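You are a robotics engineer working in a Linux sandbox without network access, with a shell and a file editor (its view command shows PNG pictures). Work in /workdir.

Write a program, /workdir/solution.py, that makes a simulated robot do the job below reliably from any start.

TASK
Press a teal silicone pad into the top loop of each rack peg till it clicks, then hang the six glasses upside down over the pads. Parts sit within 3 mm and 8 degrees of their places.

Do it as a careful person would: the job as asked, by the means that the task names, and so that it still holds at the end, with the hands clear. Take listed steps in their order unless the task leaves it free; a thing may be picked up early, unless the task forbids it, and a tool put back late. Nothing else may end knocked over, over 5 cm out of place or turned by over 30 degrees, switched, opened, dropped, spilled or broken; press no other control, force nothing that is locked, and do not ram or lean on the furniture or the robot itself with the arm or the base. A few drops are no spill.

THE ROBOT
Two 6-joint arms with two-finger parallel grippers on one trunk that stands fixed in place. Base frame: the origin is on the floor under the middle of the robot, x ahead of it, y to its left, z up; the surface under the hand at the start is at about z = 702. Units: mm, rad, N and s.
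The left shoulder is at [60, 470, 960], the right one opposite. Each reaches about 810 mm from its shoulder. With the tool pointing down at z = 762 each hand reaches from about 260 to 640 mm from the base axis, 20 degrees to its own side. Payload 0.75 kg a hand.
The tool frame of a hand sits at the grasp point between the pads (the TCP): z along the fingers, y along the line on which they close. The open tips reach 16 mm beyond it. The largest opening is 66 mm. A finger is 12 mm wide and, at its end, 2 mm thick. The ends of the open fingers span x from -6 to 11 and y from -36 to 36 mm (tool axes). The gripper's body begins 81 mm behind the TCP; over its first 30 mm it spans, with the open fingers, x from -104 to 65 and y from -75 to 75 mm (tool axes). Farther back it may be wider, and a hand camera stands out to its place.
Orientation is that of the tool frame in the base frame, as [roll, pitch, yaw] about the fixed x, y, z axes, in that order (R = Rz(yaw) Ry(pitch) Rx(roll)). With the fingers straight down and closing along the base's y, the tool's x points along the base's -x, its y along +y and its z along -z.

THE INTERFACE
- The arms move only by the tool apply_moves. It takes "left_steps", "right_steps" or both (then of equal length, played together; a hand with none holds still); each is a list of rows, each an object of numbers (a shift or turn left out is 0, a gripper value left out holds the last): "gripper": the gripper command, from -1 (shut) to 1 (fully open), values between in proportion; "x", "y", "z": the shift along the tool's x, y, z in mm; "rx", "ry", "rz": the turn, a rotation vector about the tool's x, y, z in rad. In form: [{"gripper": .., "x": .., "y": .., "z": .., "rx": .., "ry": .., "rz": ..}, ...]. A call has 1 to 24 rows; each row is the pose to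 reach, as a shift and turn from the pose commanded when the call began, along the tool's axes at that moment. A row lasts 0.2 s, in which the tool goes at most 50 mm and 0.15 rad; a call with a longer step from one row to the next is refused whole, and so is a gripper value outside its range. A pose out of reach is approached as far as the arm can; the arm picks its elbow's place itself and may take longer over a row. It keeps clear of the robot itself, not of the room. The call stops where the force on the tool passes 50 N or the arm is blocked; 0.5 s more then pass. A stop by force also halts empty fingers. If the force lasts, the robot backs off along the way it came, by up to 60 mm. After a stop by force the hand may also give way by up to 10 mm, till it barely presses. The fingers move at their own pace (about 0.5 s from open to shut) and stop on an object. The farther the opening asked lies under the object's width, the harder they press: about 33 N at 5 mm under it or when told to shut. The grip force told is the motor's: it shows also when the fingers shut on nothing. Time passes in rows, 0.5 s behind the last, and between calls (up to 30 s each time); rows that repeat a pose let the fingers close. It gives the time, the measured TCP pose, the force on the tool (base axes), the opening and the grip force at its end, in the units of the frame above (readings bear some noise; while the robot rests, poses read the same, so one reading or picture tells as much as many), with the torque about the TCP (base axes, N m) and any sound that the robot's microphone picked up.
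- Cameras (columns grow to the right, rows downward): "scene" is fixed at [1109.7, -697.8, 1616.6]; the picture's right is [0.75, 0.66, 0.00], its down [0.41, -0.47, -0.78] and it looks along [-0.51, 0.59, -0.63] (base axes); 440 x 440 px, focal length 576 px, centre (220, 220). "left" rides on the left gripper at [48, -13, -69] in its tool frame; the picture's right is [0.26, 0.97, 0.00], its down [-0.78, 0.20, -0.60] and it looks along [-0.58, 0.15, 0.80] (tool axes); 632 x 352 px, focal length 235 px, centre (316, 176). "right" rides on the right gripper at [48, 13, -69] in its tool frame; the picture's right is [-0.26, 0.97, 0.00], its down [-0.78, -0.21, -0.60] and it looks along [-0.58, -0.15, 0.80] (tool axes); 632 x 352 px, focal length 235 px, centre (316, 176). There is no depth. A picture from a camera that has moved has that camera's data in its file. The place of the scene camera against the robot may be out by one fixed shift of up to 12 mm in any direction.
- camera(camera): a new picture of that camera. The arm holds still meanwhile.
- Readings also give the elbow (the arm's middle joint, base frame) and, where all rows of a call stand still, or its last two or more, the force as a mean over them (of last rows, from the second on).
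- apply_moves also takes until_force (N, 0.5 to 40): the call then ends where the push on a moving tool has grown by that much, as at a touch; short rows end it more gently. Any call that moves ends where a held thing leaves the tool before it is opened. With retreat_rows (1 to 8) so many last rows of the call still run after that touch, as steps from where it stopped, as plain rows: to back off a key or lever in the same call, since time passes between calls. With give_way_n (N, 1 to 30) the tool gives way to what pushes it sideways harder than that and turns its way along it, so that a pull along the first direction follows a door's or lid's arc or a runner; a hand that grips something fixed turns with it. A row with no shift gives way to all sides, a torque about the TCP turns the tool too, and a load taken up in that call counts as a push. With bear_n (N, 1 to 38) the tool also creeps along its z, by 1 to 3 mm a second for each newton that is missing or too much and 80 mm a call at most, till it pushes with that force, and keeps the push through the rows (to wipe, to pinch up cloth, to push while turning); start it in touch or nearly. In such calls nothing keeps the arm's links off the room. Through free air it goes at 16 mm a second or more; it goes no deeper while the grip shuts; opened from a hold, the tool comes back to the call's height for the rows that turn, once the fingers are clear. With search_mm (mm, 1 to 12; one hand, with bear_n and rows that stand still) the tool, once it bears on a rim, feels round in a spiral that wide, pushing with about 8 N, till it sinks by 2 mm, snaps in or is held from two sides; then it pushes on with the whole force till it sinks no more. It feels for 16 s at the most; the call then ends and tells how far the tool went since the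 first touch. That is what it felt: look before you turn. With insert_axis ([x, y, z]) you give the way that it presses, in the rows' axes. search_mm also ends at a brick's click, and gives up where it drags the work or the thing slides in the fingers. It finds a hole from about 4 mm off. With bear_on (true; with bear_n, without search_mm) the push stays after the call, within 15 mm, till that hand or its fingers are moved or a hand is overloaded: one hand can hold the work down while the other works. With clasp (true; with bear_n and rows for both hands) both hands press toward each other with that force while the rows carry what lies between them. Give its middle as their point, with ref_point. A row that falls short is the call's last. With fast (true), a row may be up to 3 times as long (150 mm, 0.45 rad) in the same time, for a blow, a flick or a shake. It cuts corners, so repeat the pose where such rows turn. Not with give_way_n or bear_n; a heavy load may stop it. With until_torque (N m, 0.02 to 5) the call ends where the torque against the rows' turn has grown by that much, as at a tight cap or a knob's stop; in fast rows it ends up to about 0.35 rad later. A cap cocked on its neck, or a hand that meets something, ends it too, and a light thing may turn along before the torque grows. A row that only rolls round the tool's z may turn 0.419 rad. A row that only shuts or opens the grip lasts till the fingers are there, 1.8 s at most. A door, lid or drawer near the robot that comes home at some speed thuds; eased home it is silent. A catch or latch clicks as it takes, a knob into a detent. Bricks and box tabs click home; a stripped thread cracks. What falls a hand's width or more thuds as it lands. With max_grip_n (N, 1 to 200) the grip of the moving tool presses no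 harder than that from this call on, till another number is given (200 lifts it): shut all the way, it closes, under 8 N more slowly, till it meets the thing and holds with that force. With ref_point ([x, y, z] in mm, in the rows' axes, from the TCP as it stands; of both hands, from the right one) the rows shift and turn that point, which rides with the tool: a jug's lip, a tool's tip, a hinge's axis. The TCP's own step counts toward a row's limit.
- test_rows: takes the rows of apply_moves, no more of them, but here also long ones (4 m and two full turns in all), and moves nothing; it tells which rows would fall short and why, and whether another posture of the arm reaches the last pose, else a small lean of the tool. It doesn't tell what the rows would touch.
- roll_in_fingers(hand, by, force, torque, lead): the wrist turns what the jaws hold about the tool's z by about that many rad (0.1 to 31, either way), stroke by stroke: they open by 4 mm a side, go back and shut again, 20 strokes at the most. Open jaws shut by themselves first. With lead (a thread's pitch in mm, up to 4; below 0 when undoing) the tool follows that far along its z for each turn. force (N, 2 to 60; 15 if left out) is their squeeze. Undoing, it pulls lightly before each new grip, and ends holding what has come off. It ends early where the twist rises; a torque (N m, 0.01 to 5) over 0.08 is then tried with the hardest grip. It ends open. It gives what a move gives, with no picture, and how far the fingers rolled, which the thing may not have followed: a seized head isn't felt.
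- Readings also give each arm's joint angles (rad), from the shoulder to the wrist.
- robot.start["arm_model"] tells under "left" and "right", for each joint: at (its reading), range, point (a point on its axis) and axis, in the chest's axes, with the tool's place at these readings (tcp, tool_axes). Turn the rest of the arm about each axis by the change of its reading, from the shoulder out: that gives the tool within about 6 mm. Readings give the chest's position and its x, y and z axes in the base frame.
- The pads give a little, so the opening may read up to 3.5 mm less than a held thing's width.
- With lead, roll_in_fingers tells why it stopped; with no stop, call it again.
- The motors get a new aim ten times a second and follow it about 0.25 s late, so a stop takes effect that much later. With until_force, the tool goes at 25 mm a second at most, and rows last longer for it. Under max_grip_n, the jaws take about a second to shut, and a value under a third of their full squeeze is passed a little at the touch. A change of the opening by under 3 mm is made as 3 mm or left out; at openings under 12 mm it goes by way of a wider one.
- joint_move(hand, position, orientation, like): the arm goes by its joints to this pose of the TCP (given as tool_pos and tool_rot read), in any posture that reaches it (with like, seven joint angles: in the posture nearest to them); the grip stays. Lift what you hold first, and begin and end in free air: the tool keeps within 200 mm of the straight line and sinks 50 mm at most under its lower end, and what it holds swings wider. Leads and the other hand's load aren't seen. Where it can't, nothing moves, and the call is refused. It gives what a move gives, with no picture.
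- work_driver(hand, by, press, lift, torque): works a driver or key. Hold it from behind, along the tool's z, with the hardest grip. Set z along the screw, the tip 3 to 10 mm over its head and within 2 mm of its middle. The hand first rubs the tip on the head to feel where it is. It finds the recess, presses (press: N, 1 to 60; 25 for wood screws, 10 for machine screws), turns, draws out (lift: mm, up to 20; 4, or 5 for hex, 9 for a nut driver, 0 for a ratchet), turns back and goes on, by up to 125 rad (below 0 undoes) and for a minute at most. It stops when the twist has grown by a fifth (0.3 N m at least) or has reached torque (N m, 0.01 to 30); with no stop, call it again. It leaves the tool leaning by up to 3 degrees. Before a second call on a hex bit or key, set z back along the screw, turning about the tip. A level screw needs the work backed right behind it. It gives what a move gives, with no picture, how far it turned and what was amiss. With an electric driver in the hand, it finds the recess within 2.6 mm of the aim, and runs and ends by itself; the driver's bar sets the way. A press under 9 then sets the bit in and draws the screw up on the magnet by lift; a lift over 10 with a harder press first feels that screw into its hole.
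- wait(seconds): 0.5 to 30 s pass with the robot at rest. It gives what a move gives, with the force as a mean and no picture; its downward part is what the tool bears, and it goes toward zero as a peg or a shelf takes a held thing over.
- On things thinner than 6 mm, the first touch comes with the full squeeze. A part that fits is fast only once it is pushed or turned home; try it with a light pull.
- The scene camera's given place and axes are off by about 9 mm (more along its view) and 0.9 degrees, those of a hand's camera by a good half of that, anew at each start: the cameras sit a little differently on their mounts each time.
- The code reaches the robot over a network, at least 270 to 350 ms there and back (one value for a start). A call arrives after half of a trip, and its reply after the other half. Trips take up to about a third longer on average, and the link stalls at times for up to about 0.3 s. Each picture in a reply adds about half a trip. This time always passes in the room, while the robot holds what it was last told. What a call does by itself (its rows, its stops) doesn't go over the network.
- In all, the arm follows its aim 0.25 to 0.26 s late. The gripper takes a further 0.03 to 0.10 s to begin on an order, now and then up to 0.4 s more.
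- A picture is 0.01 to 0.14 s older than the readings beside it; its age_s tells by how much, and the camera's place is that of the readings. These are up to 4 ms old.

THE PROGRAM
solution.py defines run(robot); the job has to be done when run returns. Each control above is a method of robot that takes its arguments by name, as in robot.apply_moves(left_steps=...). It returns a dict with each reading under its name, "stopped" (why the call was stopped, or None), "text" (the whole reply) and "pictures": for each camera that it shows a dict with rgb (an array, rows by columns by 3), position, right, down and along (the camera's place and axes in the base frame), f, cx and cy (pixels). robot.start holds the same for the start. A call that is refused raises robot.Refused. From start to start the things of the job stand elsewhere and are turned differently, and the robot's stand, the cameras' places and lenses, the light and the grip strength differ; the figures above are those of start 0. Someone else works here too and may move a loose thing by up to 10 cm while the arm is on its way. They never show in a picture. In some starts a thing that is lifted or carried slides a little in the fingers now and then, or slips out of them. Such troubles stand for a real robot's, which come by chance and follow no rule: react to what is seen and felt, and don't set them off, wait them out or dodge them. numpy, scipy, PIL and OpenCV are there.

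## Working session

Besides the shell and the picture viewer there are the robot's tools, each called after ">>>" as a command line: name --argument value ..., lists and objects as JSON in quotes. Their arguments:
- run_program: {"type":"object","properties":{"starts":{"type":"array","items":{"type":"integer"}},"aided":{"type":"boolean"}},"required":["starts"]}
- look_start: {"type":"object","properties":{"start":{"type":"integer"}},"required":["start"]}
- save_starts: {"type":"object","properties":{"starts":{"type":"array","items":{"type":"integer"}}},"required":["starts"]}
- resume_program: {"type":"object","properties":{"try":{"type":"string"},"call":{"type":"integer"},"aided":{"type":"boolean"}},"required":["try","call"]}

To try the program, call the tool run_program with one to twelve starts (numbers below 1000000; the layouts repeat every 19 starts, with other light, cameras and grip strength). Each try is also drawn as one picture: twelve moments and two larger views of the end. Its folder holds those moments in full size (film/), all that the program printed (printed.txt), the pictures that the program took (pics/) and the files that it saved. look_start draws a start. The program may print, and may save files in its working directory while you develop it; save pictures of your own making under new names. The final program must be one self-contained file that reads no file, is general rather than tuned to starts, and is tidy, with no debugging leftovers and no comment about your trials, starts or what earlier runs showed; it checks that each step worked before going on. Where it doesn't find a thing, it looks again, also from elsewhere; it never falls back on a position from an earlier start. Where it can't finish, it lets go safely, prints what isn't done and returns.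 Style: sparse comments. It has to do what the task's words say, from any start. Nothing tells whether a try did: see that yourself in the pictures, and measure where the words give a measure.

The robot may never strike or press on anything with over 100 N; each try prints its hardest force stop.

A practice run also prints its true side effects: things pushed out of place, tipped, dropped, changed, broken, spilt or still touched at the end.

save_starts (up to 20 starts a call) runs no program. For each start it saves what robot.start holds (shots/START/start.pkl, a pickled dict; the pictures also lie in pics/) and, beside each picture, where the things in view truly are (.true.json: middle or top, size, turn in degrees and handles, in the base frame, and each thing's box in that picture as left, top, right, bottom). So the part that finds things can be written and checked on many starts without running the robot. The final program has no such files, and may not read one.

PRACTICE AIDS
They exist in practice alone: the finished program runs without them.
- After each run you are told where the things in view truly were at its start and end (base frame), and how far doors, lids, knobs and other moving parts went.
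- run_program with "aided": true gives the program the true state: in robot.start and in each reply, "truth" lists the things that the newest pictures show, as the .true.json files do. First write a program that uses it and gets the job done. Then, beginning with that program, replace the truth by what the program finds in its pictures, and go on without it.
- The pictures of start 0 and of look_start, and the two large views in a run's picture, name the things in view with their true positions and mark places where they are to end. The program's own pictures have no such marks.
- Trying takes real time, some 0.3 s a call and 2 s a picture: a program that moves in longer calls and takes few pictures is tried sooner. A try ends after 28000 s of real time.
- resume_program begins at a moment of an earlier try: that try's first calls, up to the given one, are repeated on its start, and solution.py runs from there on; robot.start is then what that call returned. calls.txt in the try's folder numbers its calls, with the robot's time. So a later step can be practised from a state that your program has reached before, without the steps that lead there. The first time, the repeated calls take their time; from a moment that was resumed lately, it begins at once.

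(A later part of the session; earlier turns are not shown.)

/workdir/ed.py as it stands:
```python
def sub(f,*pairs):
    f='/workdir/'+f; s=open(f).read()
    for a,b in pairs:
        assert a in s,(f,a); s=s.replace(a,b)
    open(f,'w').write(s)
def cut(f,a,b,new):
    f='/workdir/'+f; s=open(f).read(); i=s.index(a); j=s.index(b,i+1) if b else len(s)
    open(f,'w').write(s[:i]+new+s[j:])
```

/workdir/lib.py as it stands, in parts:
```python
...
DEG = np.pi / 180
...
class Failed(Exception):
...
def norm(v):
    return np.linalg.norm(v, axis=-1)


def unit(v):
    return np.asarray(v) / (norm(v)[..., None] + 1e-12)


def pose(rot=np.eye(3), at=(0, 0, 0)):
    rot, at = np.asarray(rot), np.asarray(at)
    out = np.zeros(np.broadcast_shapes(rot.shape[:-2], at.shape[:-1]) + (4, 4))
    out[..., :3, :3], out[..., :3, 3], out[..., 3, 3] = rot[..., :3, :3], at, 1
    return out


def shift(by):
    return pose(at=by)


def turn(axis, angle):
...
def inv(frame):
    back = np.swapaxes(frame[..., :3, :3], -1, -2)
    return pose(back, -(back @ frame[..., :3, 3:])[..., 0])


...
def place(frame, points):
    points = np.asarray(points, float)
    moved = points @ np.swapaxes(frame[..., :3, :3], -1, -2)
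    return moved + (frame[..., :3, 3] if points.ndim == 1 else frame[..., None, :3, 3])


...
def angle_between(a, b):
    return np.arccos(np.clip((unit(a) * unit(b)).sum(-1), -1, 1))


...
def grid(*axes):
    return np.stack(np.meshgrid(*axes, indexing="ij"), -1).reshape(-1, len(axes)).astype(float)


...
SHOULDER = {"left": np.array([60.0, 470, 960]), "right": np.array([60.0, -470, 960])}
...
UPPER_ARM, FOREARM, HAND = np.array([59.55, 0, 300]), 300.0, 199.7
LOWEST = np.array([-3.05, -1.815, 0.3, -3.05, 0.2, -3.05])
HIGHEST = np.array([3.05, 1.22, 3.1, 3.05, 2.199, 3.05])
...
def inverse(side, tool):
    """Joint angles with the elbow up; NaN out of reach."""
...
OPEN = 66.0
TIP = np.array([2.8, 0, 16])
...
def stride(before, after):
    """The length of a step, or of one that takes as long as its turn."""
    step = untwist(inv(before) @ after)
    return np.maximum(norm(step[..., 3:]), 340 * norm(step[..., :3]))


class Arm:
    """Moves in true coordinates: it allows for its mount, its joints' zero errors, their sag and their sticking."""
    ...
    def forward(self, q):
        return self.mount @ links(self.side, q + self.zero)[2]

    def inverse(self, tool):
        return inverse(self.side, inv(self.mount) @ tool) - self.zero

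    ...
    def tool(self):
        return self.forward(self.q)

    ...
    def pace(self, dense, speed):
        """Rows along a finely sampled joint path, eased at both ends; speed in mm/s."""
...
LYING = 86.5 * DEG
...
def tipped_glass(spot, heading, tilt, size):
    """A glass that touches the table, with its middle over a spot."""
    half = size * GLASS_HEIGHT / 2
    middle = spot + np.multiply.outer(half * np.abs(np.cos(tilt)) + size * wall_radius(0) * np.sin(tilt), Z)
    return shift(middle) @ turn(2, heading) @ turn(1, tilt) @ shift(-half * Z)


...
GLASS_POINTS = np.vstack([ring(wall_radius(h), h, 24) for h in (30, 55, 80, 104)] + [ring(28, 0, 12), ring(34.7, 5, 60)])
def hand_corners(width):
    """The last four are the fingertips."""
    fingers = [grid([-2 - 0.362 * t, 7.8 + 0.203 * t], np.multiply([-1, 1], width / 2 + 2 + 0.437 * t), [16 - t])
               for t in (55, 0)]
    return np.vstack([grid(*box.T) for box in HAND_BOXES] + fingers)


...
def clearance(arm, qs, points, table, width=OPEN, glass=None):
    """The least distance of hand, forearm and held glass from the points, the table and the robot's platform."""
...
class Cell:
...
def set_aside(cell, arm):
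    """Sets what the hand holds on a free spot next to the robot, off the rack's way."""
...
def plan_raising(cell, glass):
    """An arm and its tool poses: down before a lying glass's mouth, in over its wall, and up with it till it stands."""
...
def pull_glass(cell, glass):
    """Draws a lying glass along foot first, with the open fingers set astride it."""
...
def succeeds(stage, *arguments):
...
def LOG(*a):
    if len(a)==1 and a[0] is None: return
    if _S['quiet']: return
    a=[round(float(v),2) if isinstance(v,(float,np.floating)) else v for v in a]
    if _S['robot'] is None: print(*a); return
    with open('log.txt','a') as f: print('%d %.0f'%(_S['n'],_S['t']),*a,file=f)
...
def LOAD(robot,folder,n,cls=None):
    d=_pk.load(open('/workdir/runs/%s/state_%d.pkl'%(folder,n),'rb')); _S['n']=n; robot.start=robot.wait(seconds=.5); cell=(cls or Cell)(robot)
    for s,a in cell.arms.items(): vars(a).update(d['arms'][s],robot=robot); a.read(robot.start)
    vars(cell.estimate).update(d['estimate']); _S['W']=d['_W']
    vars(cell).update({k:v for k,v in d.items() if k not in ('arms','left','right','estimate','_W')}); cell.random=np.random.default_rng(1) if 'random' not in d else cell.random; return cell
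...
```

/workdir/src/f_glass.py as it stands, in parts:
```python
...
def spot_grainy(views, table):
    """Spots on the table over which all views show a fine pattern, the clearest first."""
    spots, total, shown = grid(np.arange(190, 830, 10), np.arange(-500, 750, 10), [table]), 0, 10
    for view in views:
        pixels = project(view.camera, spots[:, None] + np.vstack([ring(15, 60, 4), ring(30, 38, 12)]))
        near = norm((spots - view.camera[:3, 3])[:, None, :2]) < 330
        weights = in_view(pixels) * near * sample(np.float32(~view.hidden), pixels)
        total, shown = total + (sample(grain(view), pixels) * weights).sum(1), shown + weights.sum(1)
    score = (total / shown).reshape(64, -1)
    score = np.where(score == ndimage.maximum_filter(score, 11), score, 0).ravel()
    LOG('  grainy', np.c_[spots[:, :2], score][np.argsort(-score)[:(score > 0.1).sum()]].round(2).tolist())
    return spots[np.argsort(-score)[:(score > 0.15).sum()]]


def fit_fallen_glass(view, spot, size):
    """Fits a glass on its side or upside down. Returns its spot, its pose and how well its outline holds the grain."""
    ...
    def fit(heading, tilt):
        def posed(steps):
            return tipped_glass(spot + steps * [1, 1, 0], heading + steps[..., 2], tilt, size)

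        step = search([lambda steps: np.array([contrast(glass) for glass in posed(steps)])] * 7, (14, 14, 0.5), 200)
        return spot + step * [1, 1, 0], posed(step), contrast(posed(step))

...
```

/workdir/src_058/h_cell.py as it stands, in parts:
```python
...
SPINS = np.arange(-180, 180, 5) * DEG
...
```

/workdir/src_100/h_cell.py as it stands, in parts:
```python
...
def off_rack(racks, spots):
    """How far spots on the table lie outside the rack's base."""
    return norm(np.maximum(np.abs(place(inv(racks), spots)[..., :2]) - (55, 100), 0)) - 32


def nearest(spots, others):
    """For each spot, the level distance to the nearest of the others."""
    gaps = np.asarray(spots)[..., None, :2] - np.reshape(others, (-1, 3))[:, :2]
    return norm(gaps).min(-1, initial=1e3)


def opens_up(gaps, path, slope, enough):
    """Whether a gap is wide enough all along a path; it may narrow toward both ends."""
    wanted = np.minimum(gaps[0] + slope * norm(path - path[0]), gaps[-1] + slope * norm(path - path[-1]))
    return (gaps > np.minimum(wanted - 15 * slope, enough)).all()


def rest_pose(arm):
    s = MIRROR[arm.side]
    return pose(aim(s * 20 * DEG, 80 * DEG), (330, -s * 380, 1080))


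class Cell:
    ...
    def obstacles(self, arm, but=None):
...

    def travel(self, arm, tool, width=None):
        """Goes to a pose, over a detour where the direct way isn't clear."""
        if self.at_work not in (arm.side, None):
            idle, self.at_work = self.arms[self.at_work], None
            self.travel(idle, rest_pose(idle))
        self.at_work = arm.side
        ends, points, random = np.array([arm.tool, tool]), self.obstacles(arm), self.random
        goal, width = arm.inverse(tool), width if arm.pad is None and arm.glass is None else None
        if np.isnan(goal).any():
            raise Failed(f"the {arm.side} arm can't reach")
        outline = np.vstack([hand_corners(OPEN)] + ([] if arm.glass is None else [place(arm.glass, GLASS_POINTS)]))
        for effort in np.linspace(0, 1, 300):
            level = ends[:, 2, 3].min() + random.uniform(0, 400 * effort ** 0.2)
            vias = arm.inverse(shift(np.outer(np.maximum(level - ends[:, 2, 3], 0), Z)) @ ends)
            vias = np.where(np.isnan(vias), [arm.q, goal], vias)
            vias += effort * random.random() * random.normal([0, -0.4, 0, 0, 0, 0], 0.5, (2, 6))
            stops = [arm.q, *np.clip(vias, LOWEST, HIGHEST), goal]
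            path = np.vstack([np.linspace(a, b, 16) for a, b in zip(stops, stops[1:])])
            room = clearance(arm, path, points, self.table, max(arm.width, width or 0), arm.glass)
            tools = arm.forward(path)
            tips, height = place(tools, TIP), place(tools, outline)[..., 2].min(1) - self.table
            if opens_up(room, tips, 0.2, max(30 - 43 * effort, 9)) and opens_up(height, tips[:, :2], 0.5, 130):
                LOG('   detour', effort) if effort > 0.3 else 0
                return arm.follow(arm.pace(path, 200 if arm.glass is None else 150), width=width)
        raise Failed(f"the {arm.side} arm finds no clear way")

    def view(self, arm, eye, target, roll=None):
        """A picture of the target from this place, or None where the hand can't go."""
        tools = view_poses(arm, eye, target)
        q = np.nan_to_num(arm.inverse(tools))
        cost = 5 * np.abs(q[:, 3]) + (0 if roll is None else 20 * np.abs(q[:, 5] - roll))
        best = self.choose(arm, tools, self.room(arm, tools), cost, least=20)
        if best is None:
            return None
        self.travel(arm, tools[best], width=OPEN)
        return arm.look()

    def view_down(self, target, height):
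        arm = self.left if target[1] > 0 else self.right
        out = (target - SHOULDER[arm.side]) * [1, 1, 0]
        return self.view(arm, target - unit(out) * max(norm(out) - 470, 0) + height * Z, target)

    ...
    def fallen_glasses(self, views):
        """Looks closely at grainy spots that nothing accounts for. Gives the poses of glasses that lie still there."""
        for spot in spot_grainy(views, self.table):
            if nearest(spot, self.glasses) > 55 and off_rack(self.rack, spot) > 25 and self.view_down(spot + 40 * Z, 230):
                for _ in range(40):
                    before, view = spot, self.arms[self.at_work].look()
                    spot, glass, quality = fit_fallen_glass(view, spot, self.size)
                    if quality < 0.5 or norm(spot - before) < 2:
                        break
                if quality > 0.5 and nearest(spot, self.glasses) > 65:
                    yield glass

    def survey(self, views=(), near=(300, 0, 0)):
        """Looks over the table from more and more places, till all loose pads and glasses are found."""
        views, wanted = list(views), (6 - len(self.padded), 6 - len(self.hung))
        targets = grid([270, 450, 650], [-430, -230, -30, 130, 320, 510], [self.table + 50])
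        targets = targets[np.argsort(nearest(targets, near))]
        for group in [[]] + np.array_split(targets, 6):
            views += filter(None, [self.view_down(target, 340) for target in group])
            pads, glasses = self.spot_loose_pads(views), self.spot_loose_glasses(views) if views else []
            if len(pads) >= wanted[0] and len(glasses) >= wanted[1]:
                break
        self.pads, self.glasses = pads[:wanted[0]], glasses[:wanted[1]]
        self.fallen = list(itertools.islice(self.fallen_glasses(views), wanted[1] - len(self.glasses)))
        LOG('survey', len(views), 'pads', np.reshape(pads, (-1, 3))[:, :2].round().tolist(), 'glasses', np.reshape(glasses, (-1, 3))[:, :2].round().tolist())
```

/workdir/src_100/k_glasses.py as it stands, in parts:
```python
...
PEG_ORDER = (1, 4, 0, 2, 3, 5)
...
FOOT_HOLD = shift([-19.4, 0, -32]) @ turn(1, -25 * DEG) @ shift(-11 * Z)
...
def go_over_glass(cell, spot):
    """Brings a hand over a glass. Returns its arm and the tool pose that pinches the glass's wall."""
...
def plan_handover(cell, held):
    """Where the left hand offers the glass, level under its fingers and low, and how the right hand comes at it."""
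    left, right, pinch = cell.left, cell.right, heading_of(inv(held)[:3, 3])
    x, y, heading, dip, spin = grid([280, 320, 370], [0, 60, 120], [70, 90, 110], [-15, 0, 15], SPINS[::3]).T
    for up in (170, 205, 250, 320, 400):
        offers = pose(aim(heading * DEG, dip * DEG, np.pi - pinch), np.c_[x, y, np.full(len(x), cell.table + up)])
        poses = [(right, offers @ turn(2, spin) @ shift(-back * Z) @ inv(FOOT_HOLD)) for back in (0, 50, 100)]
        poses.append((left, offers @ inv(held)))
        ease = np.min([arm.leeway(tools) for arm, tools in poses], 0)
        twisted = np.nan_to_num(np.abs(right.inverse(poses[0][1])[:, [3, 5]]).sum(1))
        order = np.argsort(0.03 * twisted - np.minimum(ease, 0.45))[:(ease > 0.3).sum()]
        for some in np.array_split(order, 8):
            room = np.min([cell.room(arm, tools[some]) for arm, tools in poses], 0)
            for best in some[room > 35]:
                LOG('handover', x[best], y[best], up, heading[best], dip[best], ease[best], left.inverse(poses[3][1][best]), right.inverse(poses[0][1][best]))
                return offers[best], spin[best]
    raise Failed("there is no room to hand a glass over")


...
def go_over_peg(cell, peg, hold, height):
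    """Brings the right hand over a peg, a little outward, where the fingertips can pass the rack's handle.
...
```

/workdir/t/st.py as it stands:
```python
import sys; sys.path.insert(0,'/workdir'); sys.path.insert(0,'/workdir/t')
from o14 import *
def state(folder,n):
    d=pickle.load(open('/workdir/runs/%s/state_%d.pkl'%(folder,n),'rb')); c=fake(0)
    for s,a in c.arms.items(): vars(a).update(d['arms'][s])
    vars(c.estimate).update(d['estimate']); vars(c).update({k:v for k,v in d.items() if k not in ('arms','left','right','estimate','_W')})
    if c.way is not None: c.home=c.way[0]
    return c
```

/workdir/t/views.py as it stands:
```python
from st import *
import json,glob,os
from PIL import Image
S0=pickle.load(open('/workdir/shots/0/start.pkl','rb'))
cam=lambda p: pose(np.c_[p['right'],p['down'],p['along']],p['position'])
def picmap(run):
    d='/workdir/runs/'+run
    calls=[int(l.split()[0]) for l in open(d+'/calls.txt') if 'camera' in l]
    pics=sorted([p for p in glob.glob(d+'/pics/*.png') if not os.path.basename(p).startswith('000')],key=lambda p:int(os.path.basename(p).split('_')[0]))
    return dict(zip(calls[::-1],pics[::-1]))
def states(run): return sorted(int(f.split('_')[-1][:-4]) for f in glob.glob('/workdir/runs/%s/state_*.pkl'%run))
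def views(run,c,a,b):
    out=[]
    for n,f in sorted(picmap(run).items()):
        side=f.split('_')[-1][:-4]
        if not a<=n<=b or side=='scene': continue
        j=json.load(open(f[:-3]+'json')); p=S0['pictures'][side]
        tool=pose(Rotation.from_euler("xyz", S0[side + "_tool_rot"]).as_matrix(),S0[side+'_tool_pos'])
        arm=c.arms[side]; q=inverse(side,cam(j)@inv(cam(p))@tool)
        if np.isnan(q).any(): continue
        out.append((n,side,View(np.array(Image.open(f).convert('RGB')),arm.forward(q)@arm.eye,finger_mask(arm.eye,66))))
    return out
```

```bash
cd /workdir && python - <<'E'
from ed import *
sub('src/f_glass.py',("return spots[np.argsort(-score)[:(score > 0.15).sum()]]","return spots[np.argsort(-score)[:(score > 0.25).sum()]]"),("* 7, (14, 14, 0.5), 200)","* 8, (20, 20, 0.5), 250)"))
cut('src/h_cell.py','        for spot in spot_grainy(views, self.table):','    def survey','''        for spot in spot_grainy(views, self.table):
            if nearest(spot, self.glasses) < 55 or off_rack(self.rack, spot) < 25:
                continue
            for _ in range(20):
                before, view = spot, self.view_down(spot + 40 * Z, 230)
                spot, glass, quality = fit_fallen_glass(view, spot, self.size) if view else (spot, None, 0)
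                if quality < 0.5 or norm(spot - before) < 4:
                    break
            if quality > 0.55 and nearest(spot, self.glasses) > 65:
                yield glass

''')
sub('src/h_cell.py',('''def rest_pose(arm):''','''def balance(arm, path, slack):
    """Turns the wrist along a path, so that the weight of a held glass doesn't swivel it between the fingers."""
    wrists = arm.forward(path) @ shift(-HAND * Z)
    swing = wrists[:, :3, :3] @ unit(np.cross(Y, arm.glass[:3, 2]))
    slope = np.arcsin(swing[:, 2])
    allowed = np.maximum(np.linspace(*np.abs(slope[[0, -1]]), len(path)), slack)
    turns = Rotation.from_rotvec(unit(np.cross(Z, swing)) * (slope - np.clip(slope, -allowed, allowed))[:, None])
    return arm.inverse(pose(turns.as_matrix() @ wrists[:, :3, :3], wrists[:, :3, 3]) @ shift(HAND * Z))


def rest_pose(arm):'''),
('''            room = clearance(arm, path, points,''','''            path = path if arm.glass is None else np.clip(balance(arm, path, 0.1 + effort ** 4), LOWEST, HIGHEST)
            if not np.abs(np.diff(path, axis=0)).max() < 0.45:
                continue
            room = clearance(arm, path, points,'''))
sub('src/k_glasses.py',('''    x, y, heading, dip, spin = grid([280, 320, 370], [0, 60, 120], [70, 90, 110], [-15, 0, 15], SPINS[::3]).T
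''','''    spins = pinch + np.array([-96, -84, 84, 96]) * DEG
    x, y, heading, dip, spin = grid([280, 320, 370], [0, 60, 120], range(60, 121, 10), [-15, 0, 15], spins).T
'''))
E
python build.py; cat > t/o52.py <<'E'
from views import *
rec=[]
def follow(self,path,loaded=False,rest=2,width=None):
    if self.glass is not None:
        T=self.forward(np.array(path)); a=T[:,:3,:3]@unit(np.cross(Y,self.glass[:3,2])); h=place(T@self.glass,GLASS_POINTS)[...,2].min(1)
        rec.append('%s g%.2f h%d n%d'%(self.side[0],np.abs(a[:,2]).max(),h.max()-c.table,len(path)))
    self.q=self.goal=path[-1]
    if width is not None: self.width=width
Arm.follow=follow
lib.LOG=lambda *a: rec.append('EFF%.2f'%a[1]) if 'detour' in str(a[0]) else rec.append('%d %d %d %d %d e%.2f'%a[1:7]) if a[0]=='handover' else 0
for d in sorted(glob.glob('/workdir/runs/09[49]*'))[int(sys.argv[1])::2]:
    run=os.path.basename(d); done=set()
    for n in states(run):
        c=state(run,n); c.random=np.random.default_rng(n)
        if len(c.padded)<6 or not c.glasses or c.right.glass is not None or len(c.hung) in done or c.left.glass is not None: continue
        done.add(len(c.hung)); rec.clear(); t0=time.time()
        try:
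            spot=c.glasses.pop(np.argmin(nearest(c.glasses,SHOULDER['left']))); arm,grip=go_over_glass(c,spot); arm.glass=inv(grip)@shift(spot); arm.width=4
            if angle_between(arm.tool[:3,2],-Z)>24*DEG: set_aside(c,arm); done.discard(len(c.hung))
            else:
                left,right=c.left,c.right; offer,spin=plan_handover(c,left.glass); c.travel(left,offer@inv(left.glass))
                glass,c.at_work=left.tool@left.glass@turn(2,spin),None
                c.travel(right,glass@shift(-100*Z)@inv(FOOT_HOLD),width=OPEN); right.glass=FOOT_HOLD; right.width=62; left.glass=None; c.at_work='left'
                go_over_peg(c,[p for p in PEG_ORDER if p not in c.hung][0],FOOT_HOLD,120)
        except Failed as e: rec.append(e)
        print(run[9:],n,len(c.hung),*rec,'%.0fs'%(time.time()-t0),sep=' | ',flush=True)
E
cd t; (python o52.py 0 > /tmp/a.txt & python o52.py 1 > /tmp/b.txt; wait); cat /tmp/a.txt | head -40; wc -l /tmp/[ab].txt
```

```text
2 | 391 | 0 | 280 120 205 90 15 e0.37 | l g0.14 h288 n56 | r g0.10 h300 n26 | 1s
2 | 434 | 1 | 280 120 205 80 15 e0.42 | l g0.13 h294 n59 | r g0.12 h277 n49 | 1s
2 | 479 | 2 | 280 120 205 80 15 e0.42 | l g0.13 h312 n65 | r g0.10 h285 n27 | 0s
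2 | 524 | 3 | 280 120 205 80 15 e0.42 | l g0.13 h319 n57 | r g0.10 h340 n29 | 0s
2 | 568 | 4 | 320 120 170 70 15 e0.35 | l g0.13 h280 n57 | r g0.10 h288 n29 | 0s
2 | 616 | 5 | 280 120 205 70 15 e0.37 | l g0.10 h281 n35 | r g0.13 h324 n45 | 0s
25 | 407 | 0 | 280 120 205 80 15 e0.43 | l g0.13 h287 n57 | r g0.10 h357 n30 | 0s
25 | 447 | 1 | 320 120 170 70 15 e0.33 | l g0.12 h292 n60 | r g0.10 h359 n31 | 1s
25 | 490 | 2 | 320 120 170 70 15 e0.33 | l g0.12 h278 n51 | EFF0.30 | r g0.16 h489 n63 | 1s
25 | 537 | 3 | 320 120 170 70 15 e0.33 | l g0.14 h275 n58 | r g0.10 h306 n45 | 0s
25 | 579 | 4 | 320 120 170 70 15 e0.33 | EFF0.36 | l g0.14 h381 n60 | r g0.10 h269 n28 | 0s
25 | 622 | 5 | l g0.10 h171 n25 | l g0.00 h55 n6 | l g0.00 h5 n5 | 0s
25 | 650 | 5 | 320 120 170 70 15 e0.33 | EFF0.39 | l g0.16 h415 n71 | r g0.10 h319 n31 | 0s
4 | 363 | 0 | 320 120 205 70 0 e0.35 | l g0.11 h223 n48 | EFF0.59 | r g0.23 h330 n54 | 1s
4 | 406 | 1 | 320 120 170 70 15 e0.34 | l g0.12 h275 n58 | r g0.10 h263 n28 | 1s
4 | 451 | 2 | 280 120 205 80 15 e0.38 | l g0.14 h315 n60 | EFF0.63 | r g0.29 h461 n66 | 1s
4 | 497 | 3 | 320 120 205 70 15 e0.37 | l g0.10 h226 n34 | r g0.11 h384 n53 | 0s
4 | 538 | 4 | 320 120 205 70 15 e0.37 | l g0.10 h223 n34 | r g0.10 h342 n27 | 1s
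4 | 583 | 5 | 320 120 205 70 15 e0.37 | l g0.10 h331 n41 | r g0.10 h336 n33 | 0s
100 | 370 | 0 | 280 120 205 80 15 e0.42 | l g0.12 h249 n53 | r g0.10 h315 n28 | 1s
100 | 416 | 1 | 280 120 205 80 15 e0.42 | l g0.13 h297 n57 | r g0.13 h322 n47 | 1s
100 | 466 | 2 | 320 120 170 70 15 e0.36 | l g0.12 h261 n59 | r g0.13 h353 n58 | 0s
100 | 514 | 3 | 320 120 170 70 15 e0.36 | l g0.10 h214 n34 | r g0.10 h303 n45 | 0s
100 | 558 | 4 | 320 120 170 70 15 e0.36 | l g0.14 h389 n61 | r g0.10 h300 n30 | 0s
100 | 605 | 5 | 320 120 170 70 15 e0.36 | l g0.10 h336 n36 | r g0.10 h296 n29 | 0s
102 | 578 | 0 | 320 60 205 70 15 e0.43 | l g0.13 h281 n60 | r g0.12 h360 n57 | 1s
102 | 629 | 1 | 320 60 205 70 15 e0.43 | l g0.13 h293 n56 | r g0.10 h365 n34 | 1s
102 | 688 | 2 | 320 120 205 70 15 e0.36 | l g0.13 h281 n57 | EFF0.68 | r g0.35 h430 n64 | 1s
102 | 731 | 3 | 320 120 205 70 15 e0.36 | l g0.11 h369 n43 | r g0.11 h315 n49 | 0s
102 | 771 | 4 | 320 120 205 70 15 e0.36 | l g0.11 h386 n44 | r g0.10 h290 n29 | 0s
102 | 883 | 5 | 320 120 205 70 15 e0.36 | l g0.12 h257 n53 | r g0.10 h320 n32 | 0s
105 | 326 | 0 | 280 120 205 80 15 e0.40 | l g0.13 h328 n60 | r g0.10 h353 n30 | 1s
105 | 369 | 1 | 280 120 205 80 15 e0.40 | l g0.13 h285 n57 | r g0.13 h308 n49 | 1s
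105 | 414 | 2 | 320 60 205 70 15 e0.44 | l g0.13 h281 n61 | r g0.14 h420 n58 | 1s
105 | 489 | 3 | 320 120 170 70 15 e0.34 | l g0.12 h276 n58 | r g0.10 h299 n44 | 0s
105 | 535 | 4 | 320 120 170 70 15 e0.34 | l g0.11 h391 n49 | r g0.10 h282 n29 | 0s
105 | 579 | 5 | 320 120 170 70 15 e0.34 | EFF0.34 | l g0.12 h362 n44 | r g0.10 h307 n30 | 0s
107 | 392 | 0 | 280 120 205 90 15 e0.33 | l g0.14 h292 n59 | r g0.10 h342 n30 | 1s
107 | 433 | 1 | 320 60 205 70 15 e0.44 | l g0.10 h214 n33 | r g0.12 h290 n46 | 0s
107 | 474 | 2 | 280 120 205 80 15 e0.39 | l g0.13 h300 n58 | r g0.10 h301 n29 | 0s
  50 /tmp/a.txt
  45 /tmp/b.txt
  95 total
```

```bash
cd /workdir && cat /tmp/a.txt /tmp/b.txt | grep "EFF0.[4-9]\|EFF1\|arm\|room"; cat /tmp/a.txt /tmp/b.txt | grep -o "[lr] g[0-9.]* h[0-9]* n[0-9]*" | awk '{h=substr($3,2); n=substr($4,2); if(n+0>20){s[$1]+=h;c[$1]++}} END{for(k in s) print k,s[k]/c[k]}'
```

```text
4 | 363 | 0 | 320 120 205 70 0 e0.35 | l g0.11 h223 n48 | EFF0.59 | r g0.23 h330 n54 | 1s
4 | 451 | 2 | 280 120 205 80 15 e0.38 | l g0.14 h315 n60 | EFF0.63 | r g0.29 h461 n66 | 1s
102 | 688 | 2 | 320 120 205 70 15 e0.36 | l g0.13 h281 n57 | EFF0.68 | r g0.35 h430 n64 | 1s
107 | 581 | 4 | 320 60 205 70 15 e0.44 | l g0.10 h236 n35 | EFF0.67 | r g0.33 h364 n56 | 1s
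20 | 400 | 2 | 280 60 205 70 15 e0.43 | l g0.14 h329 n61 | EFF0.45 | r g0.18 h352 n59 | 1s
3 | 443 | 2 | 320 120 170 70 15 e0.35 | l g0.13 h275 n60 | EFF0.59 | r g0.25 h369 n61 | 1s
101 | 713 | 4 | 320 120 170 70 15 e0.33 | EFF0.51 | l g0.21 h287 n63 | r g0.10 h295 n30 | 0s
103 | 652 | 2 | 320 120 170 70 15 e0.36 | l g0.13 h303 n63 | EFF0.65 | r g0.28 h784 n78 | 1s
106 | 409 | 2 | 320 60 170 70 15 e0.44 | l g0.13 h284 n62 | EFF0.47 | r g0.19 h452 n62 | 0s
9 | 449 | 2 | 320 120 170 70 15 e0.37 | l g0.10 h225 n34 | EFF0.55 | r g0.23 h390 n68 | 0s
l 282.147
r 342.345
```

```bash
cd /workdir && python - <<'E'
from ed import *
sub('src/h_cell.py',('''            stops = [arm.q, *np.clip(vias, LOWEST, HIGHEST), goal]
            path = np.vstack([np.linspace(a, b, 16) for a, b in zip(stops, stops[1:])])
''','''            first, last = np.clip(vias, LOWEST, HIGHEST)
            ahead = np.clip(random.normal(0.5, effort ** 0.3, 3), 0, 1)[[0, 0, 0, 1, 1, 2]]
            stops = [arm.q, first, first + ahead * (last - first), last, goal]
            path = np.vstack([np.linspace(a, b, 14) for a, b in zip(stops, stops[1:])])
'''))
E
python build.py; cd t; (python o52.py 0 > /tmp/a.txt & python o52.py 1 > /tmp/b.txt; wait);  cat /tmp/a.txt /tmp/b.txt | grep "EFF0.[4-9]\|EFF1\|arm\|room"; cat /tmp/a.txt /tmp/b.txt | grep -o "[lr] g[0-9.]* h[0-9]* n[0-9]*" | awk '{h=substr($3,2); n=substr($4,2); if(n+0>20){s[$1]+=h;c[$1]++;m[$1]+=n}} END{for(k in s) print k,s[k]/c[k],m[k]/c[k]}'
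```

```text
l 269.832 48.7368
r 371.828 45.2529
```

```bash
cd /workdir && python - <<'E'
from ed import *
cut('src/h_cell.py','    def travel(','    def view(','''    def clear_paths(self, arm, tool, width):
        """Random paths to a pose that keep clear of things, each with a cost that grows with its length and height.
        They get bolder and tighter till some are found."""
        ends, points, random, enough = np.array([arm.tool, tool]), self.obstacles(arm), self.random, 1.0
        outline = np.vstack([hand_corners(OPEN)] + ([] if arm.glass is None else [place(arm.glass, GLASS_POINTS)]))
        for effort in np.linspace(0, 1, 300):
            level, goal = ends[:, 2, 3].min() + random.uniform(0, 400 * effort ** 0.2), arm.inverse(tool)
            if effort > enough or np.isnan(goal).any():
                break
            vias = arm.inverse(shift(np.outer(np.maximum(level - ends[:, 2, 3], 0), Z)) @ ends)
            vias = np.where(np.isnan(vias), [arm.q, goal], vias)
            vias += effort * random.random() * random.normal([0, -0.4, 0, 0, 0, 0], 0.5, (2, 6))
            first, last = np.clip(vias, LOWEST, HIGHEST)
            ahead = np.clip(random.normal(0.5, effort ** 0.3, 3), 0, 1)[[0, 0, 0, 1, 1, 2]]
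            stops = [arm.q, first, first + ahead * (last - first), last, goal]
            path = np.vstack([np.linspace(a, b, 16) for a, b in zip(stops, stops[1:])])
            path = path if arm.glass is None else np.clip(balance(arm, path, 0.1 + effort ** 4), LOWEST, HIGHEST)
            if not np.abs(np.diff(path, axis=0)).max() < 0.45:
                continue
            room, tools = clearance(arm, path, points, self.table, width, arm.glass), arm.forward(path)
            tips, height = place(tools, TIP), place(tools, outline)[..., 2].min(1) - self.table
            if opens_up(room, tips, 0.2, max(33 - 43 * effort, 9)) and opens_up(height, tips[:, :2], 0.5, 130):
                LOG('   detour', effort) if effort > 0.3 and enough == 1 else 0
                enough = min(enough, effort + 0.12)
                yield stride(tools[:-1], tools[1:]) @ (height[1:] + 100), path

    def travel(self, arm, tool, width=None):
        """Goes to a pose, once the other arm has made way."""
        if self.at_work not in (arm.side, None):
            idle, self.at_work = self.arms[self.at_work], None
            self.travel(idle, rest_pose(idle))
        self.at_work, width = arm.side, width if arm.pad is None and arm.glass is None else None
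        paths = sorted(self.clear_paths(arm, tool, max(arm.width, width or 0)), key=lambda found: found[0])
        if not paths:
            raise Failed(f"the {arm.side} arm finds no clear way")
        arm.follow(arm.pace(paths[0][1], 200 if arm.glass is None else 150), width=width)

''')
E
python build.py; cd t; (python o52.py 0 > /tmp/a.txt & python o52.py 1 > /tmp/b.txt; wait);  cat /tmp/a.txt /tmp/b.txt | grep "EFF0.[4-9]\|EFF1\|arm\|room"; cat /tmp/a.txt /tmp/b.txt | grep -o "[lr] g[0-9.]* h[0-9]* n[0-9]*" | awk '{h=substr($3,2); n=substr($4,2); if(n+0>20){s[$1]+=h;c[$1]++;m[$1]+=n}} END{for(k in s) print k,s[k]/c[k],m[k]/c[k]}'; head -12 /tmp/b.txt
```

```text
l 226.936 45.7979
r 332.253 40.6437
14 | 357 | 0 | 280 120 205 70 15 e0.42 | l g0.11 h262 n50 | r g0.10 h348 n38 | 1s
14 | 404 | 1 | 320 60 205 70 15 e0.48 | l g0.11 h231 n54 | r g0.11 h320 n24 | 2s
14 | 451 | 2 | 320 120 170 70 15 e0.33 | l g0.10 h191 n53 | r g0.11 h352 n57 | 1s
14 | 494 | 3 | 320 120 170 70 15 e0.33 | l g0.10 h194 n33 | r g0.10 h312 n45 | 1s
14 | 538 | 4 | 320 120 170 70 15 e0.33 | l g0.10 h233 n41 | r g0.10 h284 n30 | 1s
14 | 582 | 5 | l g0.05 h134 n23 | l g0.00 h55 n6 | l g0.00 h5 n5 | 0s
14 | 600 | 5 | 320 120 170 70 15 e0.33 | l g0.10 h165 n34 | r g0.10 h308 n30 | 1s
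20 | 311 | 0 | 280 120 205 70 15 e0.37 | l g0.10 h195 n30 | r g0.10 h357 n34 | 1s
20 | 357 | 1 | 320 120 170 70 15 e0.33 | l g0.10 h169 n53 | r g0.08 h285 n25 | 2s
20 | 400 | 2 | 280 60 205 70 15 e0.43 | l g0.11 h236 n53 | r g0.13 h390 n67 | 1s
20 | 442 | 3 | 280 60 205 70 15 e0.43 | l g0.10 h194 n35 | r g0.11 h343 n47 | 1s
20 | 493 | 4 | 280 120 205 80 15 e0.33 | l g0.20 h227 n46 | r g0.10 h350 n38 | 2s
```

```bash
cd /workdir && cat > t/e39.py <<'E'
FROM=('099_start9',627)
def _run(robot):
    cell=LOAD(robot,*FROM)
    succeeds(persist,cell,hang_next_glass)
    LOG('END',cell.hung)
E
python build.py t/e39.py
```

```text
(no output)
```

>>> resume_program --try "099_start9" --call 627 --aided true

```text
start 9: the program ran to its end; ended at 2288 s after 412 calls; force stops 0; side effects: drip tray was pushed out of place; glass is still touched; picture: runs/106_start9/film.png
truly, at the start (base frame, mm): embossed glass middle [459.0, 292.0, 764.0], turned -23.0 degrees; embossed glass middle [584.0, 236.0, 764.0], turned -82.0 degrees; embossed glass middle [435.0, 168.0, 764.0], turned -66.0 degrees; embossed glass middle [403.0, -25.0, 764.0], turned -168.0 degrees; embossed glass middle [708.0, 176.0, 764.0], turned 45.0 degrees; embossed glass middle [639.0, 39.0, 764.0], turned 82.0 degrees; silicone pad middle [406.0, -121.0, 720.0], turned 60.0 degrees; silicone pad middle [400.0, -209.0, 720.0], turned -142.0 degrees; silicone pad middle [198.0, -437.0, 720.0], turned -70.0 degrees; silicone pad middle [461.0, -389.0, 720.0], turned -159.0 degrees; silicone pad middle [387.0, -373.0, 720.0], turned 40.0 degrees; silicone pad middle [374.0, -303.0, 720.0], turned -49.0 degrees; glass rack middle [560.0, -154.0, 826.0], turned -97.0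 degrees; drip tray middle [560.0, -154.0, 719.0], turned -97.0 degrees
truly, at the end (base frame, mm): embossed glass middle [435.0, -285.0, 847.0], turned 120.0 degrees; embossed glass middle [503.0, -219.0, 847.0], turned -93.0 degrees; embossed glass middle [347.0, -193.0, 847.0], turned -45.0 degrees; embossed glass middle [368.0, -349.0, 847.0], turned -153.0 degrees; embossed glass middle [112.0, 35.0, 885.0], turned -101.0 degrees; embossed glass middle [415.0, -128.0, 847.0], turned 159.0 degrees; silicone pad middle [279.0, -256.0, 882.0], turned 3.0 degrees; glass rack middle [397.0, -232.0, 826.0], turned -137.0 degrees; drip tray middle [397.0, -233.0, 719.0], turned -137.0 degrees; folded paper middle [502.0, -448.0, 717.0], its own corners [[513.0, -386.0, 724.0], [485.0, -509.0, 712.0], [492.0, -511.0, 712.0], [518.0, -387.0, 724.0]], 100% lying open; folded paper middle [541.0, -504.0, 715.0], its own corners [[566.0, -447.0, 712.0], [510.0, -558.0, 719.0], [517.0, -561.0, 719.0], [571.0, -449.0, 712.0]], 100% lying open; folded paper middle [558.0, -489.0, 719.0], its own corners [[500.0, -469.0, 717.0], [580.0, -517.0, 717.0], [594.0, -483.0, 715.0], [502.0, -464.0, 717.0]], 100% lying open; folded paper middle [612.0, -388.0, 717.0], its own corners [[531.0, -401.0, 712.0], [638.0, -412.0, 712.0], [632.0, -360.0, 712.0], [531.0, -395.0, 712.0]], 100% lying open
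truly, parts that move: left table drawer slides from 0 (shut) to 440 (open) mm: 60.2 at the start, 60.2 to 60.2 on the way, 60.2 at the end; bottle flip cap turns from 0 (shut) to 150 (open) degrees: 128 at the start, 128 to 128 on the way, 128 at the end; tea box flap turns from 0 (shut) to 160 (open) degrees: 109.4 at the start, 109.4 to 109.4 on the way, 109.4 at the end
Broke off a step: a glass wasn't found
```

```bash
cd /workdir; ./L 106 | grep -v "foot\|held\|rim \|TRUEOFF\|true\|by pads" | cut -c1-150 | head -90
```

```text
/workdir/runs/106_start9
628 1357 FAILED a glass wasn't found
682 1487 grainy [[640.0, 40.0, 0.69], [480.0, -240.0, 0.53], [340.0, -180.0, 0.52], [390.0, -350.0, 0.43], [790.0, 660.0, 0.13]]
682 1487 survey 18 pads [] glasses [[640.0, 40.0]]
682 1487 hang 3 -23.75 5.05 0.67
687 1503 hung [-18.39 -11.73 2.35] [0.02 -0.96] 0.14 off None
688 1507 glass [639.5 40. 711.26] left lean 40.17
703 1538 pinch 7.6
703 1538 aside [412. 48. 711.26] lean 40.72
708 1553 glass [412. 48. 711.26] left lean 4.01
717 1569 pinch 3.8
717 1569 handover 320.0 60.0 170 70.0 15.0 0.43 [0.33 0.79 1.9 1.66 1.75 2.09] [1.2 0.72 1.69 -2.43 0.65 1.03]
719 1579 offered 3.8
733 1606 at [-0.08 0.07 0.36 1.99 -0.62 -0.18]
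736 1614 hang 3 -23.75 5.05 0.67
745 1643 down [1.01 0.78 2.91] -3.0 [-1.9 0. 7.4]
746 1643 off [-0.03 -1.94 -0. ]
752 1653 drop [1.16 0.07 -1.88] [0.43 -0.17]
755 1657 hung [-1.95 -0.33 0.15] [0.27 -0.47] 0.5 off [0.77 -0.8 ]
756 1662 nudged [0.95 -1.38]
756 1662 FAILED a glass wasn't found
802 1760 grainy [[340.0, -180.0, 0.55], [480.0, -240.0, 0.51], [370.0, -330.0, 0.42], [410.0, -120.0, 0.32]]
802 1760 survey 18 pads [] glasses []
802 1760 hang 5 23.75 3.82 0.93
806 1773 hung [13.05 12.69 -2.38] [-0.42 0.41] 0.13 off None
807 1777 FAILED a glass wasn't found
848 1859 grainy [[340.0, -180.0, 0.55], [380.0, -350.0, 0.46], [450.0, -270.0, 0.35], [410.0, -120.0, 0.34], [190.0, 400.0, 0.14]]
848 1859 survey 18 pads [] glasses []
848 1859 hang 5 23.75 3.8 0.93
852 1873 hung [0.41 1.54 1.37] [0.03 0.65] 0.12 off None
853 1877 FAILED a glass wasn't found
894 1959 grainy [[340.0, -180.0, 0.53], [380.0, -340.0, 0.45], [450.0, -140.0, 0.35], [480.0, -240.0, 0.34], [190.0, 390.0, 0.26]]
896 1966 lying [191.73 350.44 -106.79 -0.05] [180.81 290.46 -113.09 0.07] [196.21 353.88 72.02 -0.04] [174.81 275.77 56.63 0.05] [173.05 286.16 37.61 
896 1966 survey 18 pads [] glasses []
896 1966 hang 5 23.75 3.79 0.94
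900 1980 hung [19.23 1.05 1.42] [0.36 0.14] 0.13 off None
901 1984 FAILED a glass wasn't found
942 2068 grainy [[340.0, -180.0, 0.44], [380.0, -330.0, 0.41], [460.0, -260.0, 0.37], [420.0, -160.0, 0.34], [190.0, 390.0, 0.2]]
942 2068 survey 18 pads [] glasses []
942 2068 hang 5 23.75 3.79 0.94
946 2082 hung [15.27 12.82 -1.76] [-0.41 0.83] 0.14 off None
947 2086 FAILED a glass wasn't found
988 2169 grainy [[340.0, -170.0, 0.44], [380.0, -350.0, 0.43], [460.0, -270.0, 0.35], [190.0, 390.0, 0.2]]
988 2169 survey 18 pads [] glasses []
988 2169 hang 5 23.75 3.79 0.93
992 2183 hung [19.08 0.77 0.82] [0.25 0.11] 0.12 off None
993 2187 FAILED a glass wasn't found
1034 2270 grainy [[340.0, -180.0, 0.5], [380.0, -350.0, 0.47], [450.0, -270.0, 0.41], [440.0, -150.0, 0.32], [190.0, 400.0, 0.14]]
1034 2270 survey 18 pads [] glasses []
1034 2270 hang 5 23.75 3.78 0.93
1038 2284 hung [12.1 11.71 -1.88] [-0.45 0.32] 0.12 off None
1039 2288 FAILED a glass wasn't found
1039 2288 END {1: np.float64(0.7253650900676568), 4: np.float64(1.1163556780883241), 0: np.float64(1.1035370939153244), 2: np.float64(0.55068644032294
Broke off a step: a glass wasn't found
```

```bash
cd /workdir && sed -i 's/,627)/,540)/' t/e39.py && python build.py t/e39.py
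```

```text
(no output)
```

>>> resume_program --try "099_start9" --call 540 --aided true

```text
start 9: the program ran to its end; ended at 1555 s after 151 calls; force stops 0; side effects: drip tray was pushed out of place; picture: runs/107_start9/film.png
truly, at the start (base frame, mm): embossed glass middle [459.0, 292.0, 764.0], turned -23.0 degrees; embossed glass middle [584.0, 236.0, 764.0], turned -82.0 degrees; embossed glass middle [435.0, 168.0, 764.0], turned -66.0 degrees; embossed glass middle [403.0, -25.0, 764.0], turned -168.0 degrees; embossed glass middle [708.0, 176.0, 764.0], turned 45.0 degrees; embossed glass middle [639.0, 39.0, 764.0], turned 82.0 degrees; silicone pad middle [406.0, -121.0, 720.0], turned 60.0 degrees; silicone pad middle [400.0, -209.0, 720.0], turned -142.0 degrees; silicone pad middle [198.0, -437.0, 720.0], turned -70.0 degrees; silicone pad middle [461.0, -389.0, 720.0], turned -159.0 degrees; silicone pad middle [387.0, -373.0, 720.0], turned 40.0 degrees; silicone pad middle [374.0, -303.0, 720.0], turned -49.0 degrees; glass rack middle [560.0, -154.0, 826.0], turned -97.0 degrees; drip tray middle [560.0, -154.0, 719.0], turned -97.0 degrees
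truly, at the end (base frame, mm): embossed glass middle [435.0, -286.0, 847.0], turned 120.0 degrees; embossed glass middle [503.0, -220.0, 847.0], turned -93.0 degrees; embossed glass middle [347.0, -193.0, 847.0], turned -45.0 degrees; embossed glass middle [368.0, -349.0, 847.0], turned -153.0 degrees; embossed glass middle [416.0, -127.0, 847.0], turned -22.0 degrees; embossed glass middle [279.0, -257.0, 847.0], turned 101.0 degrees; glass rack middle [398.0, -233.0, 826.0], turned -137.0 degrees; drip tray middle [397.0, -233.0, 719.0], turned -137.0 degrees; folded paper middle [502.0, -448.0, 717.0], its own corners [[513.0, -386.0, 724.0], [485.0, -509.0, 712.0], [492.0, -511.0, 712.0], [518.0, -387.0, 724.0]], 100% lying open; folded paper middle [541.0, -504.0, 715.0], its own corners [[566.0, -447.0, 712.0], [510.0, -558.0, 719.0], [517.0, -561.0, 719.0], [571.0, -449.0, 712.0]], 100% lying open; folded paper middle [558.0, -489.0, 719.0], its own corners [[500.0, -469.0, 717.0], [580.0, -517.0, 717.0], [594.0, -483.0, 715.0], [502.0, -464.0, 717.0]], 100% lying open; folded paper middle [612.0, -388.0, 717.0], its own corners [[531.0, -401.0, 712.0], [638.0, -412.0, 712.0], [632.0, -360.0, 712.0], [531.0, -395.0, 712.0]], 100% lying open
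truly, parts that move: left table drawer slides from 0 (shut) to 440 (open) mm: 60.2 at the start, 60.2 to 60.2 on the way, 60.2 at the end
```

```bash
cd /workdir; ./L 107 | grep -v "foot\|held \[\|rim \|TRUEOFF\|true\|by pads\| at \|down\|off \|drop\|nudged" | cut -c1-150 | head -70
```

```text
/workdir/runs/107_start9
541 1177 glass [707. 176.5 713.68] left lean 30.24
552 1201 pinch 5.8
552 1201 aside [412. 224. 711.21] lean 30.6
558 1217 glass [412. 224. 711.21] left lean 4.01
566 1232 pinch 3.6
566 1232 handover 320.0 60.0 170 70.0 15.0 0.42 [0.33 0.8 1.9 1.66 1.76 2.08] [1.2 0.72 1.69 -2.43 0.65 1.03]
569 1248 offered 3.2
584 1280 hang 3 -23.75 5.05 0.67
604 1329 glass [638. 40. 713.68] left lean 40.17
615 1354 pinch 7.2
615 1354 aside [412. 48. 711.21] lean 39.66
620 1369 glass [412. 48. 711.21] left lean 4.01
629 1386 pinch 2.6
629 1386 handover 320.0 60.0 170 70.0 15.0 0.42 [0.33 0.8 1.9 1.66 1.76 2.13] [1.2 0.72 1.69 -2.43 0.65 1.03]
631 1397 offered 2.4
644 1426 hang 5 23.75 3.83 0.93
661 1469 hang 1 18.75 1.55 0.82
666 1484 hang 4 -18.75 1.55 0.72
672 1502 hang 0 23.75 5.05 0.58
678 1519 hang 2 -23.75 3.83 0.93
682 1530 hang 3 -23.75 5.05 0.67
687 1545 hang 5 23.75 3.83 0.93
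691 1555 END {1: np.float64(0.2006932429798513), 4: np.float64(1.0133580469163004), 0: np.float64(1.031268679425132), 2: np.float64(0.5590169943749353
```

```bash
cd /workdir && cat > t/e39.py <<'E'
FROM=('099_start9',540)
def _run(robot):
    cell=LOAD(robot,*FROM); cell.glasses=[]; cell.at_work='left'
    if cell.left.width>1: return LOG('no slip')
    succeeds(persist,cell,hang_next_glass)
    LOG('END',cell.hung)
E
python build.py t/e39.py
```

```text
(no output)
```

>>> resume_program --try "104_start9" --call 554 --aided true

```text
start 9: the program ran to its end; ended at 1208 s after 1 calls; force stops 0; side effects: drip tray was pushed out of place; glass is still touched; picture: runs/108_start9/film.png
truly, at the start (base frame, mm): embossed glass middle [459.0, 292.0, 764.0], turned -23.0 degrees; embossed glass middle [584.0, 236.0, 764.0], turned -82.0 degrees; embossed glass middle [435.0, 168.0, 764.0], turned -66.0 degrees; embossed glass middle [403.0, -25.0, 764.0], turned -168.0 degrees; embossed glass middle [708.0, 176.0, 764.0], turned 45.0 degrees; embossed glass middle [639.0, 39.0, 764.0], turned 82.0 degrees; silicone pad middle [406.0, -121.0, 720.0], turned 60.0 degrees; silicone pad middle [400.0, -209.0, 720.0], turned -142.0 degrees; silicone pad middle [198.0, -437.0, 720.0], turned -70.0 degrees; silicone pad middle [461.0, -389.0, 720.0], turned -159.0 degrees; silicone pad middle [387.0, -373.0, 720.0], turned 40.0 degrees; silicone pad middle [374.0, -303.0, 720.0], turned -49.0 degrees; glass rack middle [560.0, -154.0, 826.0], turned -97.0 degrees; drip tray middle [560.0, -154.0, 719.0], turned -97.0 degrees
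truly, at the end (base frame, mm): embossed glass middle [435.0, -285.0, 847.0], turned 120.0 degrees; embossed glass middle [503.0, -219.0, 847.0], turned -93.0 degrees; embossed glass middle [347.0, -193.0, 847.0], turned -45.0 degrees; embossed glass middle [368.0, -349.0, 847.0], turned -153.0 degrees; embossed glass middle [429.0, 200.0, 954.0], turned 111.0 degrees; embossed glass middle [639.0, 39.0, 764.0], turned 82.0 degrees; silicone pad middle [416.0, -127.0, 882.0], turned -178.0 degrees; silicone pad middle [279.0, -256.0, 882.0], turned 3.0 degrees; glass rack middle [397.0, -232.0, 826.0], turned -137.0 degrees; drip tray middle [397.0, -233.0, 719.0], turned -137.0 degrees; folded paper middle [502.0, -448.0, 717.0], its own corners [[513.0, -386.0, 724.0], [485.0, -509.0, 712.0], [492.0, -511.0, 712.0], [518.0, -387.0, 724.0]], 100% lying open; folded paper middle [541.0, -504.0, 715.0], its own corners [[566.0, -447.0, 712.0], [510.0, -558.0, 719.0], [517.0, -561.0, 719.0], [571.0, -449.0, 712.0]], 100% lying open; folded paper middle [558.0, -489.0, 719.0], its own corners [[500.0, -469.0, 717.0], [580.0, -517.0, 717.0], [594.0, -483.0, 715.0], [502.0, -464.0, 717.0]], 100% lying open
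truly, parts that move: left table drawer slides from 0 (shut) to 440 (open) mm: 60.2 at the start, 60.2 to 60.2 on the way, 60.2 at the end; bottle flip cap turns from 0 (shut) to 150 (open) degrees: 128 at the start, 128 to 128 on the way, 128 at the end
```

```bash
cd /workdir; ./L 108 | grep -v "foot\|held \[\|rim \|TRUEOFF\|true\|by pads\| at \|down\|off \|drop\|nudged" | cut -c1-150 | head -70
```

```text
/workdir/runs/108_start9
541 1208 no slip
```

```bash
cd /workdir && python build.py && cat > t/o53.py <<'E'
from views import *
c0=state('099_start9',691); c0.random=np.random.default_rng(0)
Cell.travel=lambda *a,**k:0; Arm.line=lambda *a,**k:0; Arm.lower=lambda *a,**k:0
def can(x,y,h):
    c=c0; g=tipped_glass(np.array([x,y,c.table]),h*DEG,LYING,c.size)
    if plan_raising(c,g): return 'R'
    try: pull_glass(c,g); return 'p'
    except Failed: return '.'
print([can(*a) for a in ((685,339,112),(542,-52,-135),(644,40,-124))])
for y in (0,150,300,450,600):
    print(y,*[''.join(can(x,y,h) for h in range(0,360,45)) for x in (350,450,550,650,750)],flush=True)
E
cd t; python o53.py
```

```text
['R', '.', '.']
0 pRRRpRpp pRRRRRpp p.RRRRpp ........ ........
150 RRRRpRRR pRRRRRRp pRRRRRpp p.RRRR.p ........
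300 RRRRpRRR RRRRRRRR pRRRRRRp ppRRRRpp p......p
450 RRRRpRRR RRRRRRRR pRRRRRRp ppRRRRRp pp...R.p
600 RRRRpRRR RRRRRRRR ppRRRRRR ppRRRRRp pp.R.R..
```

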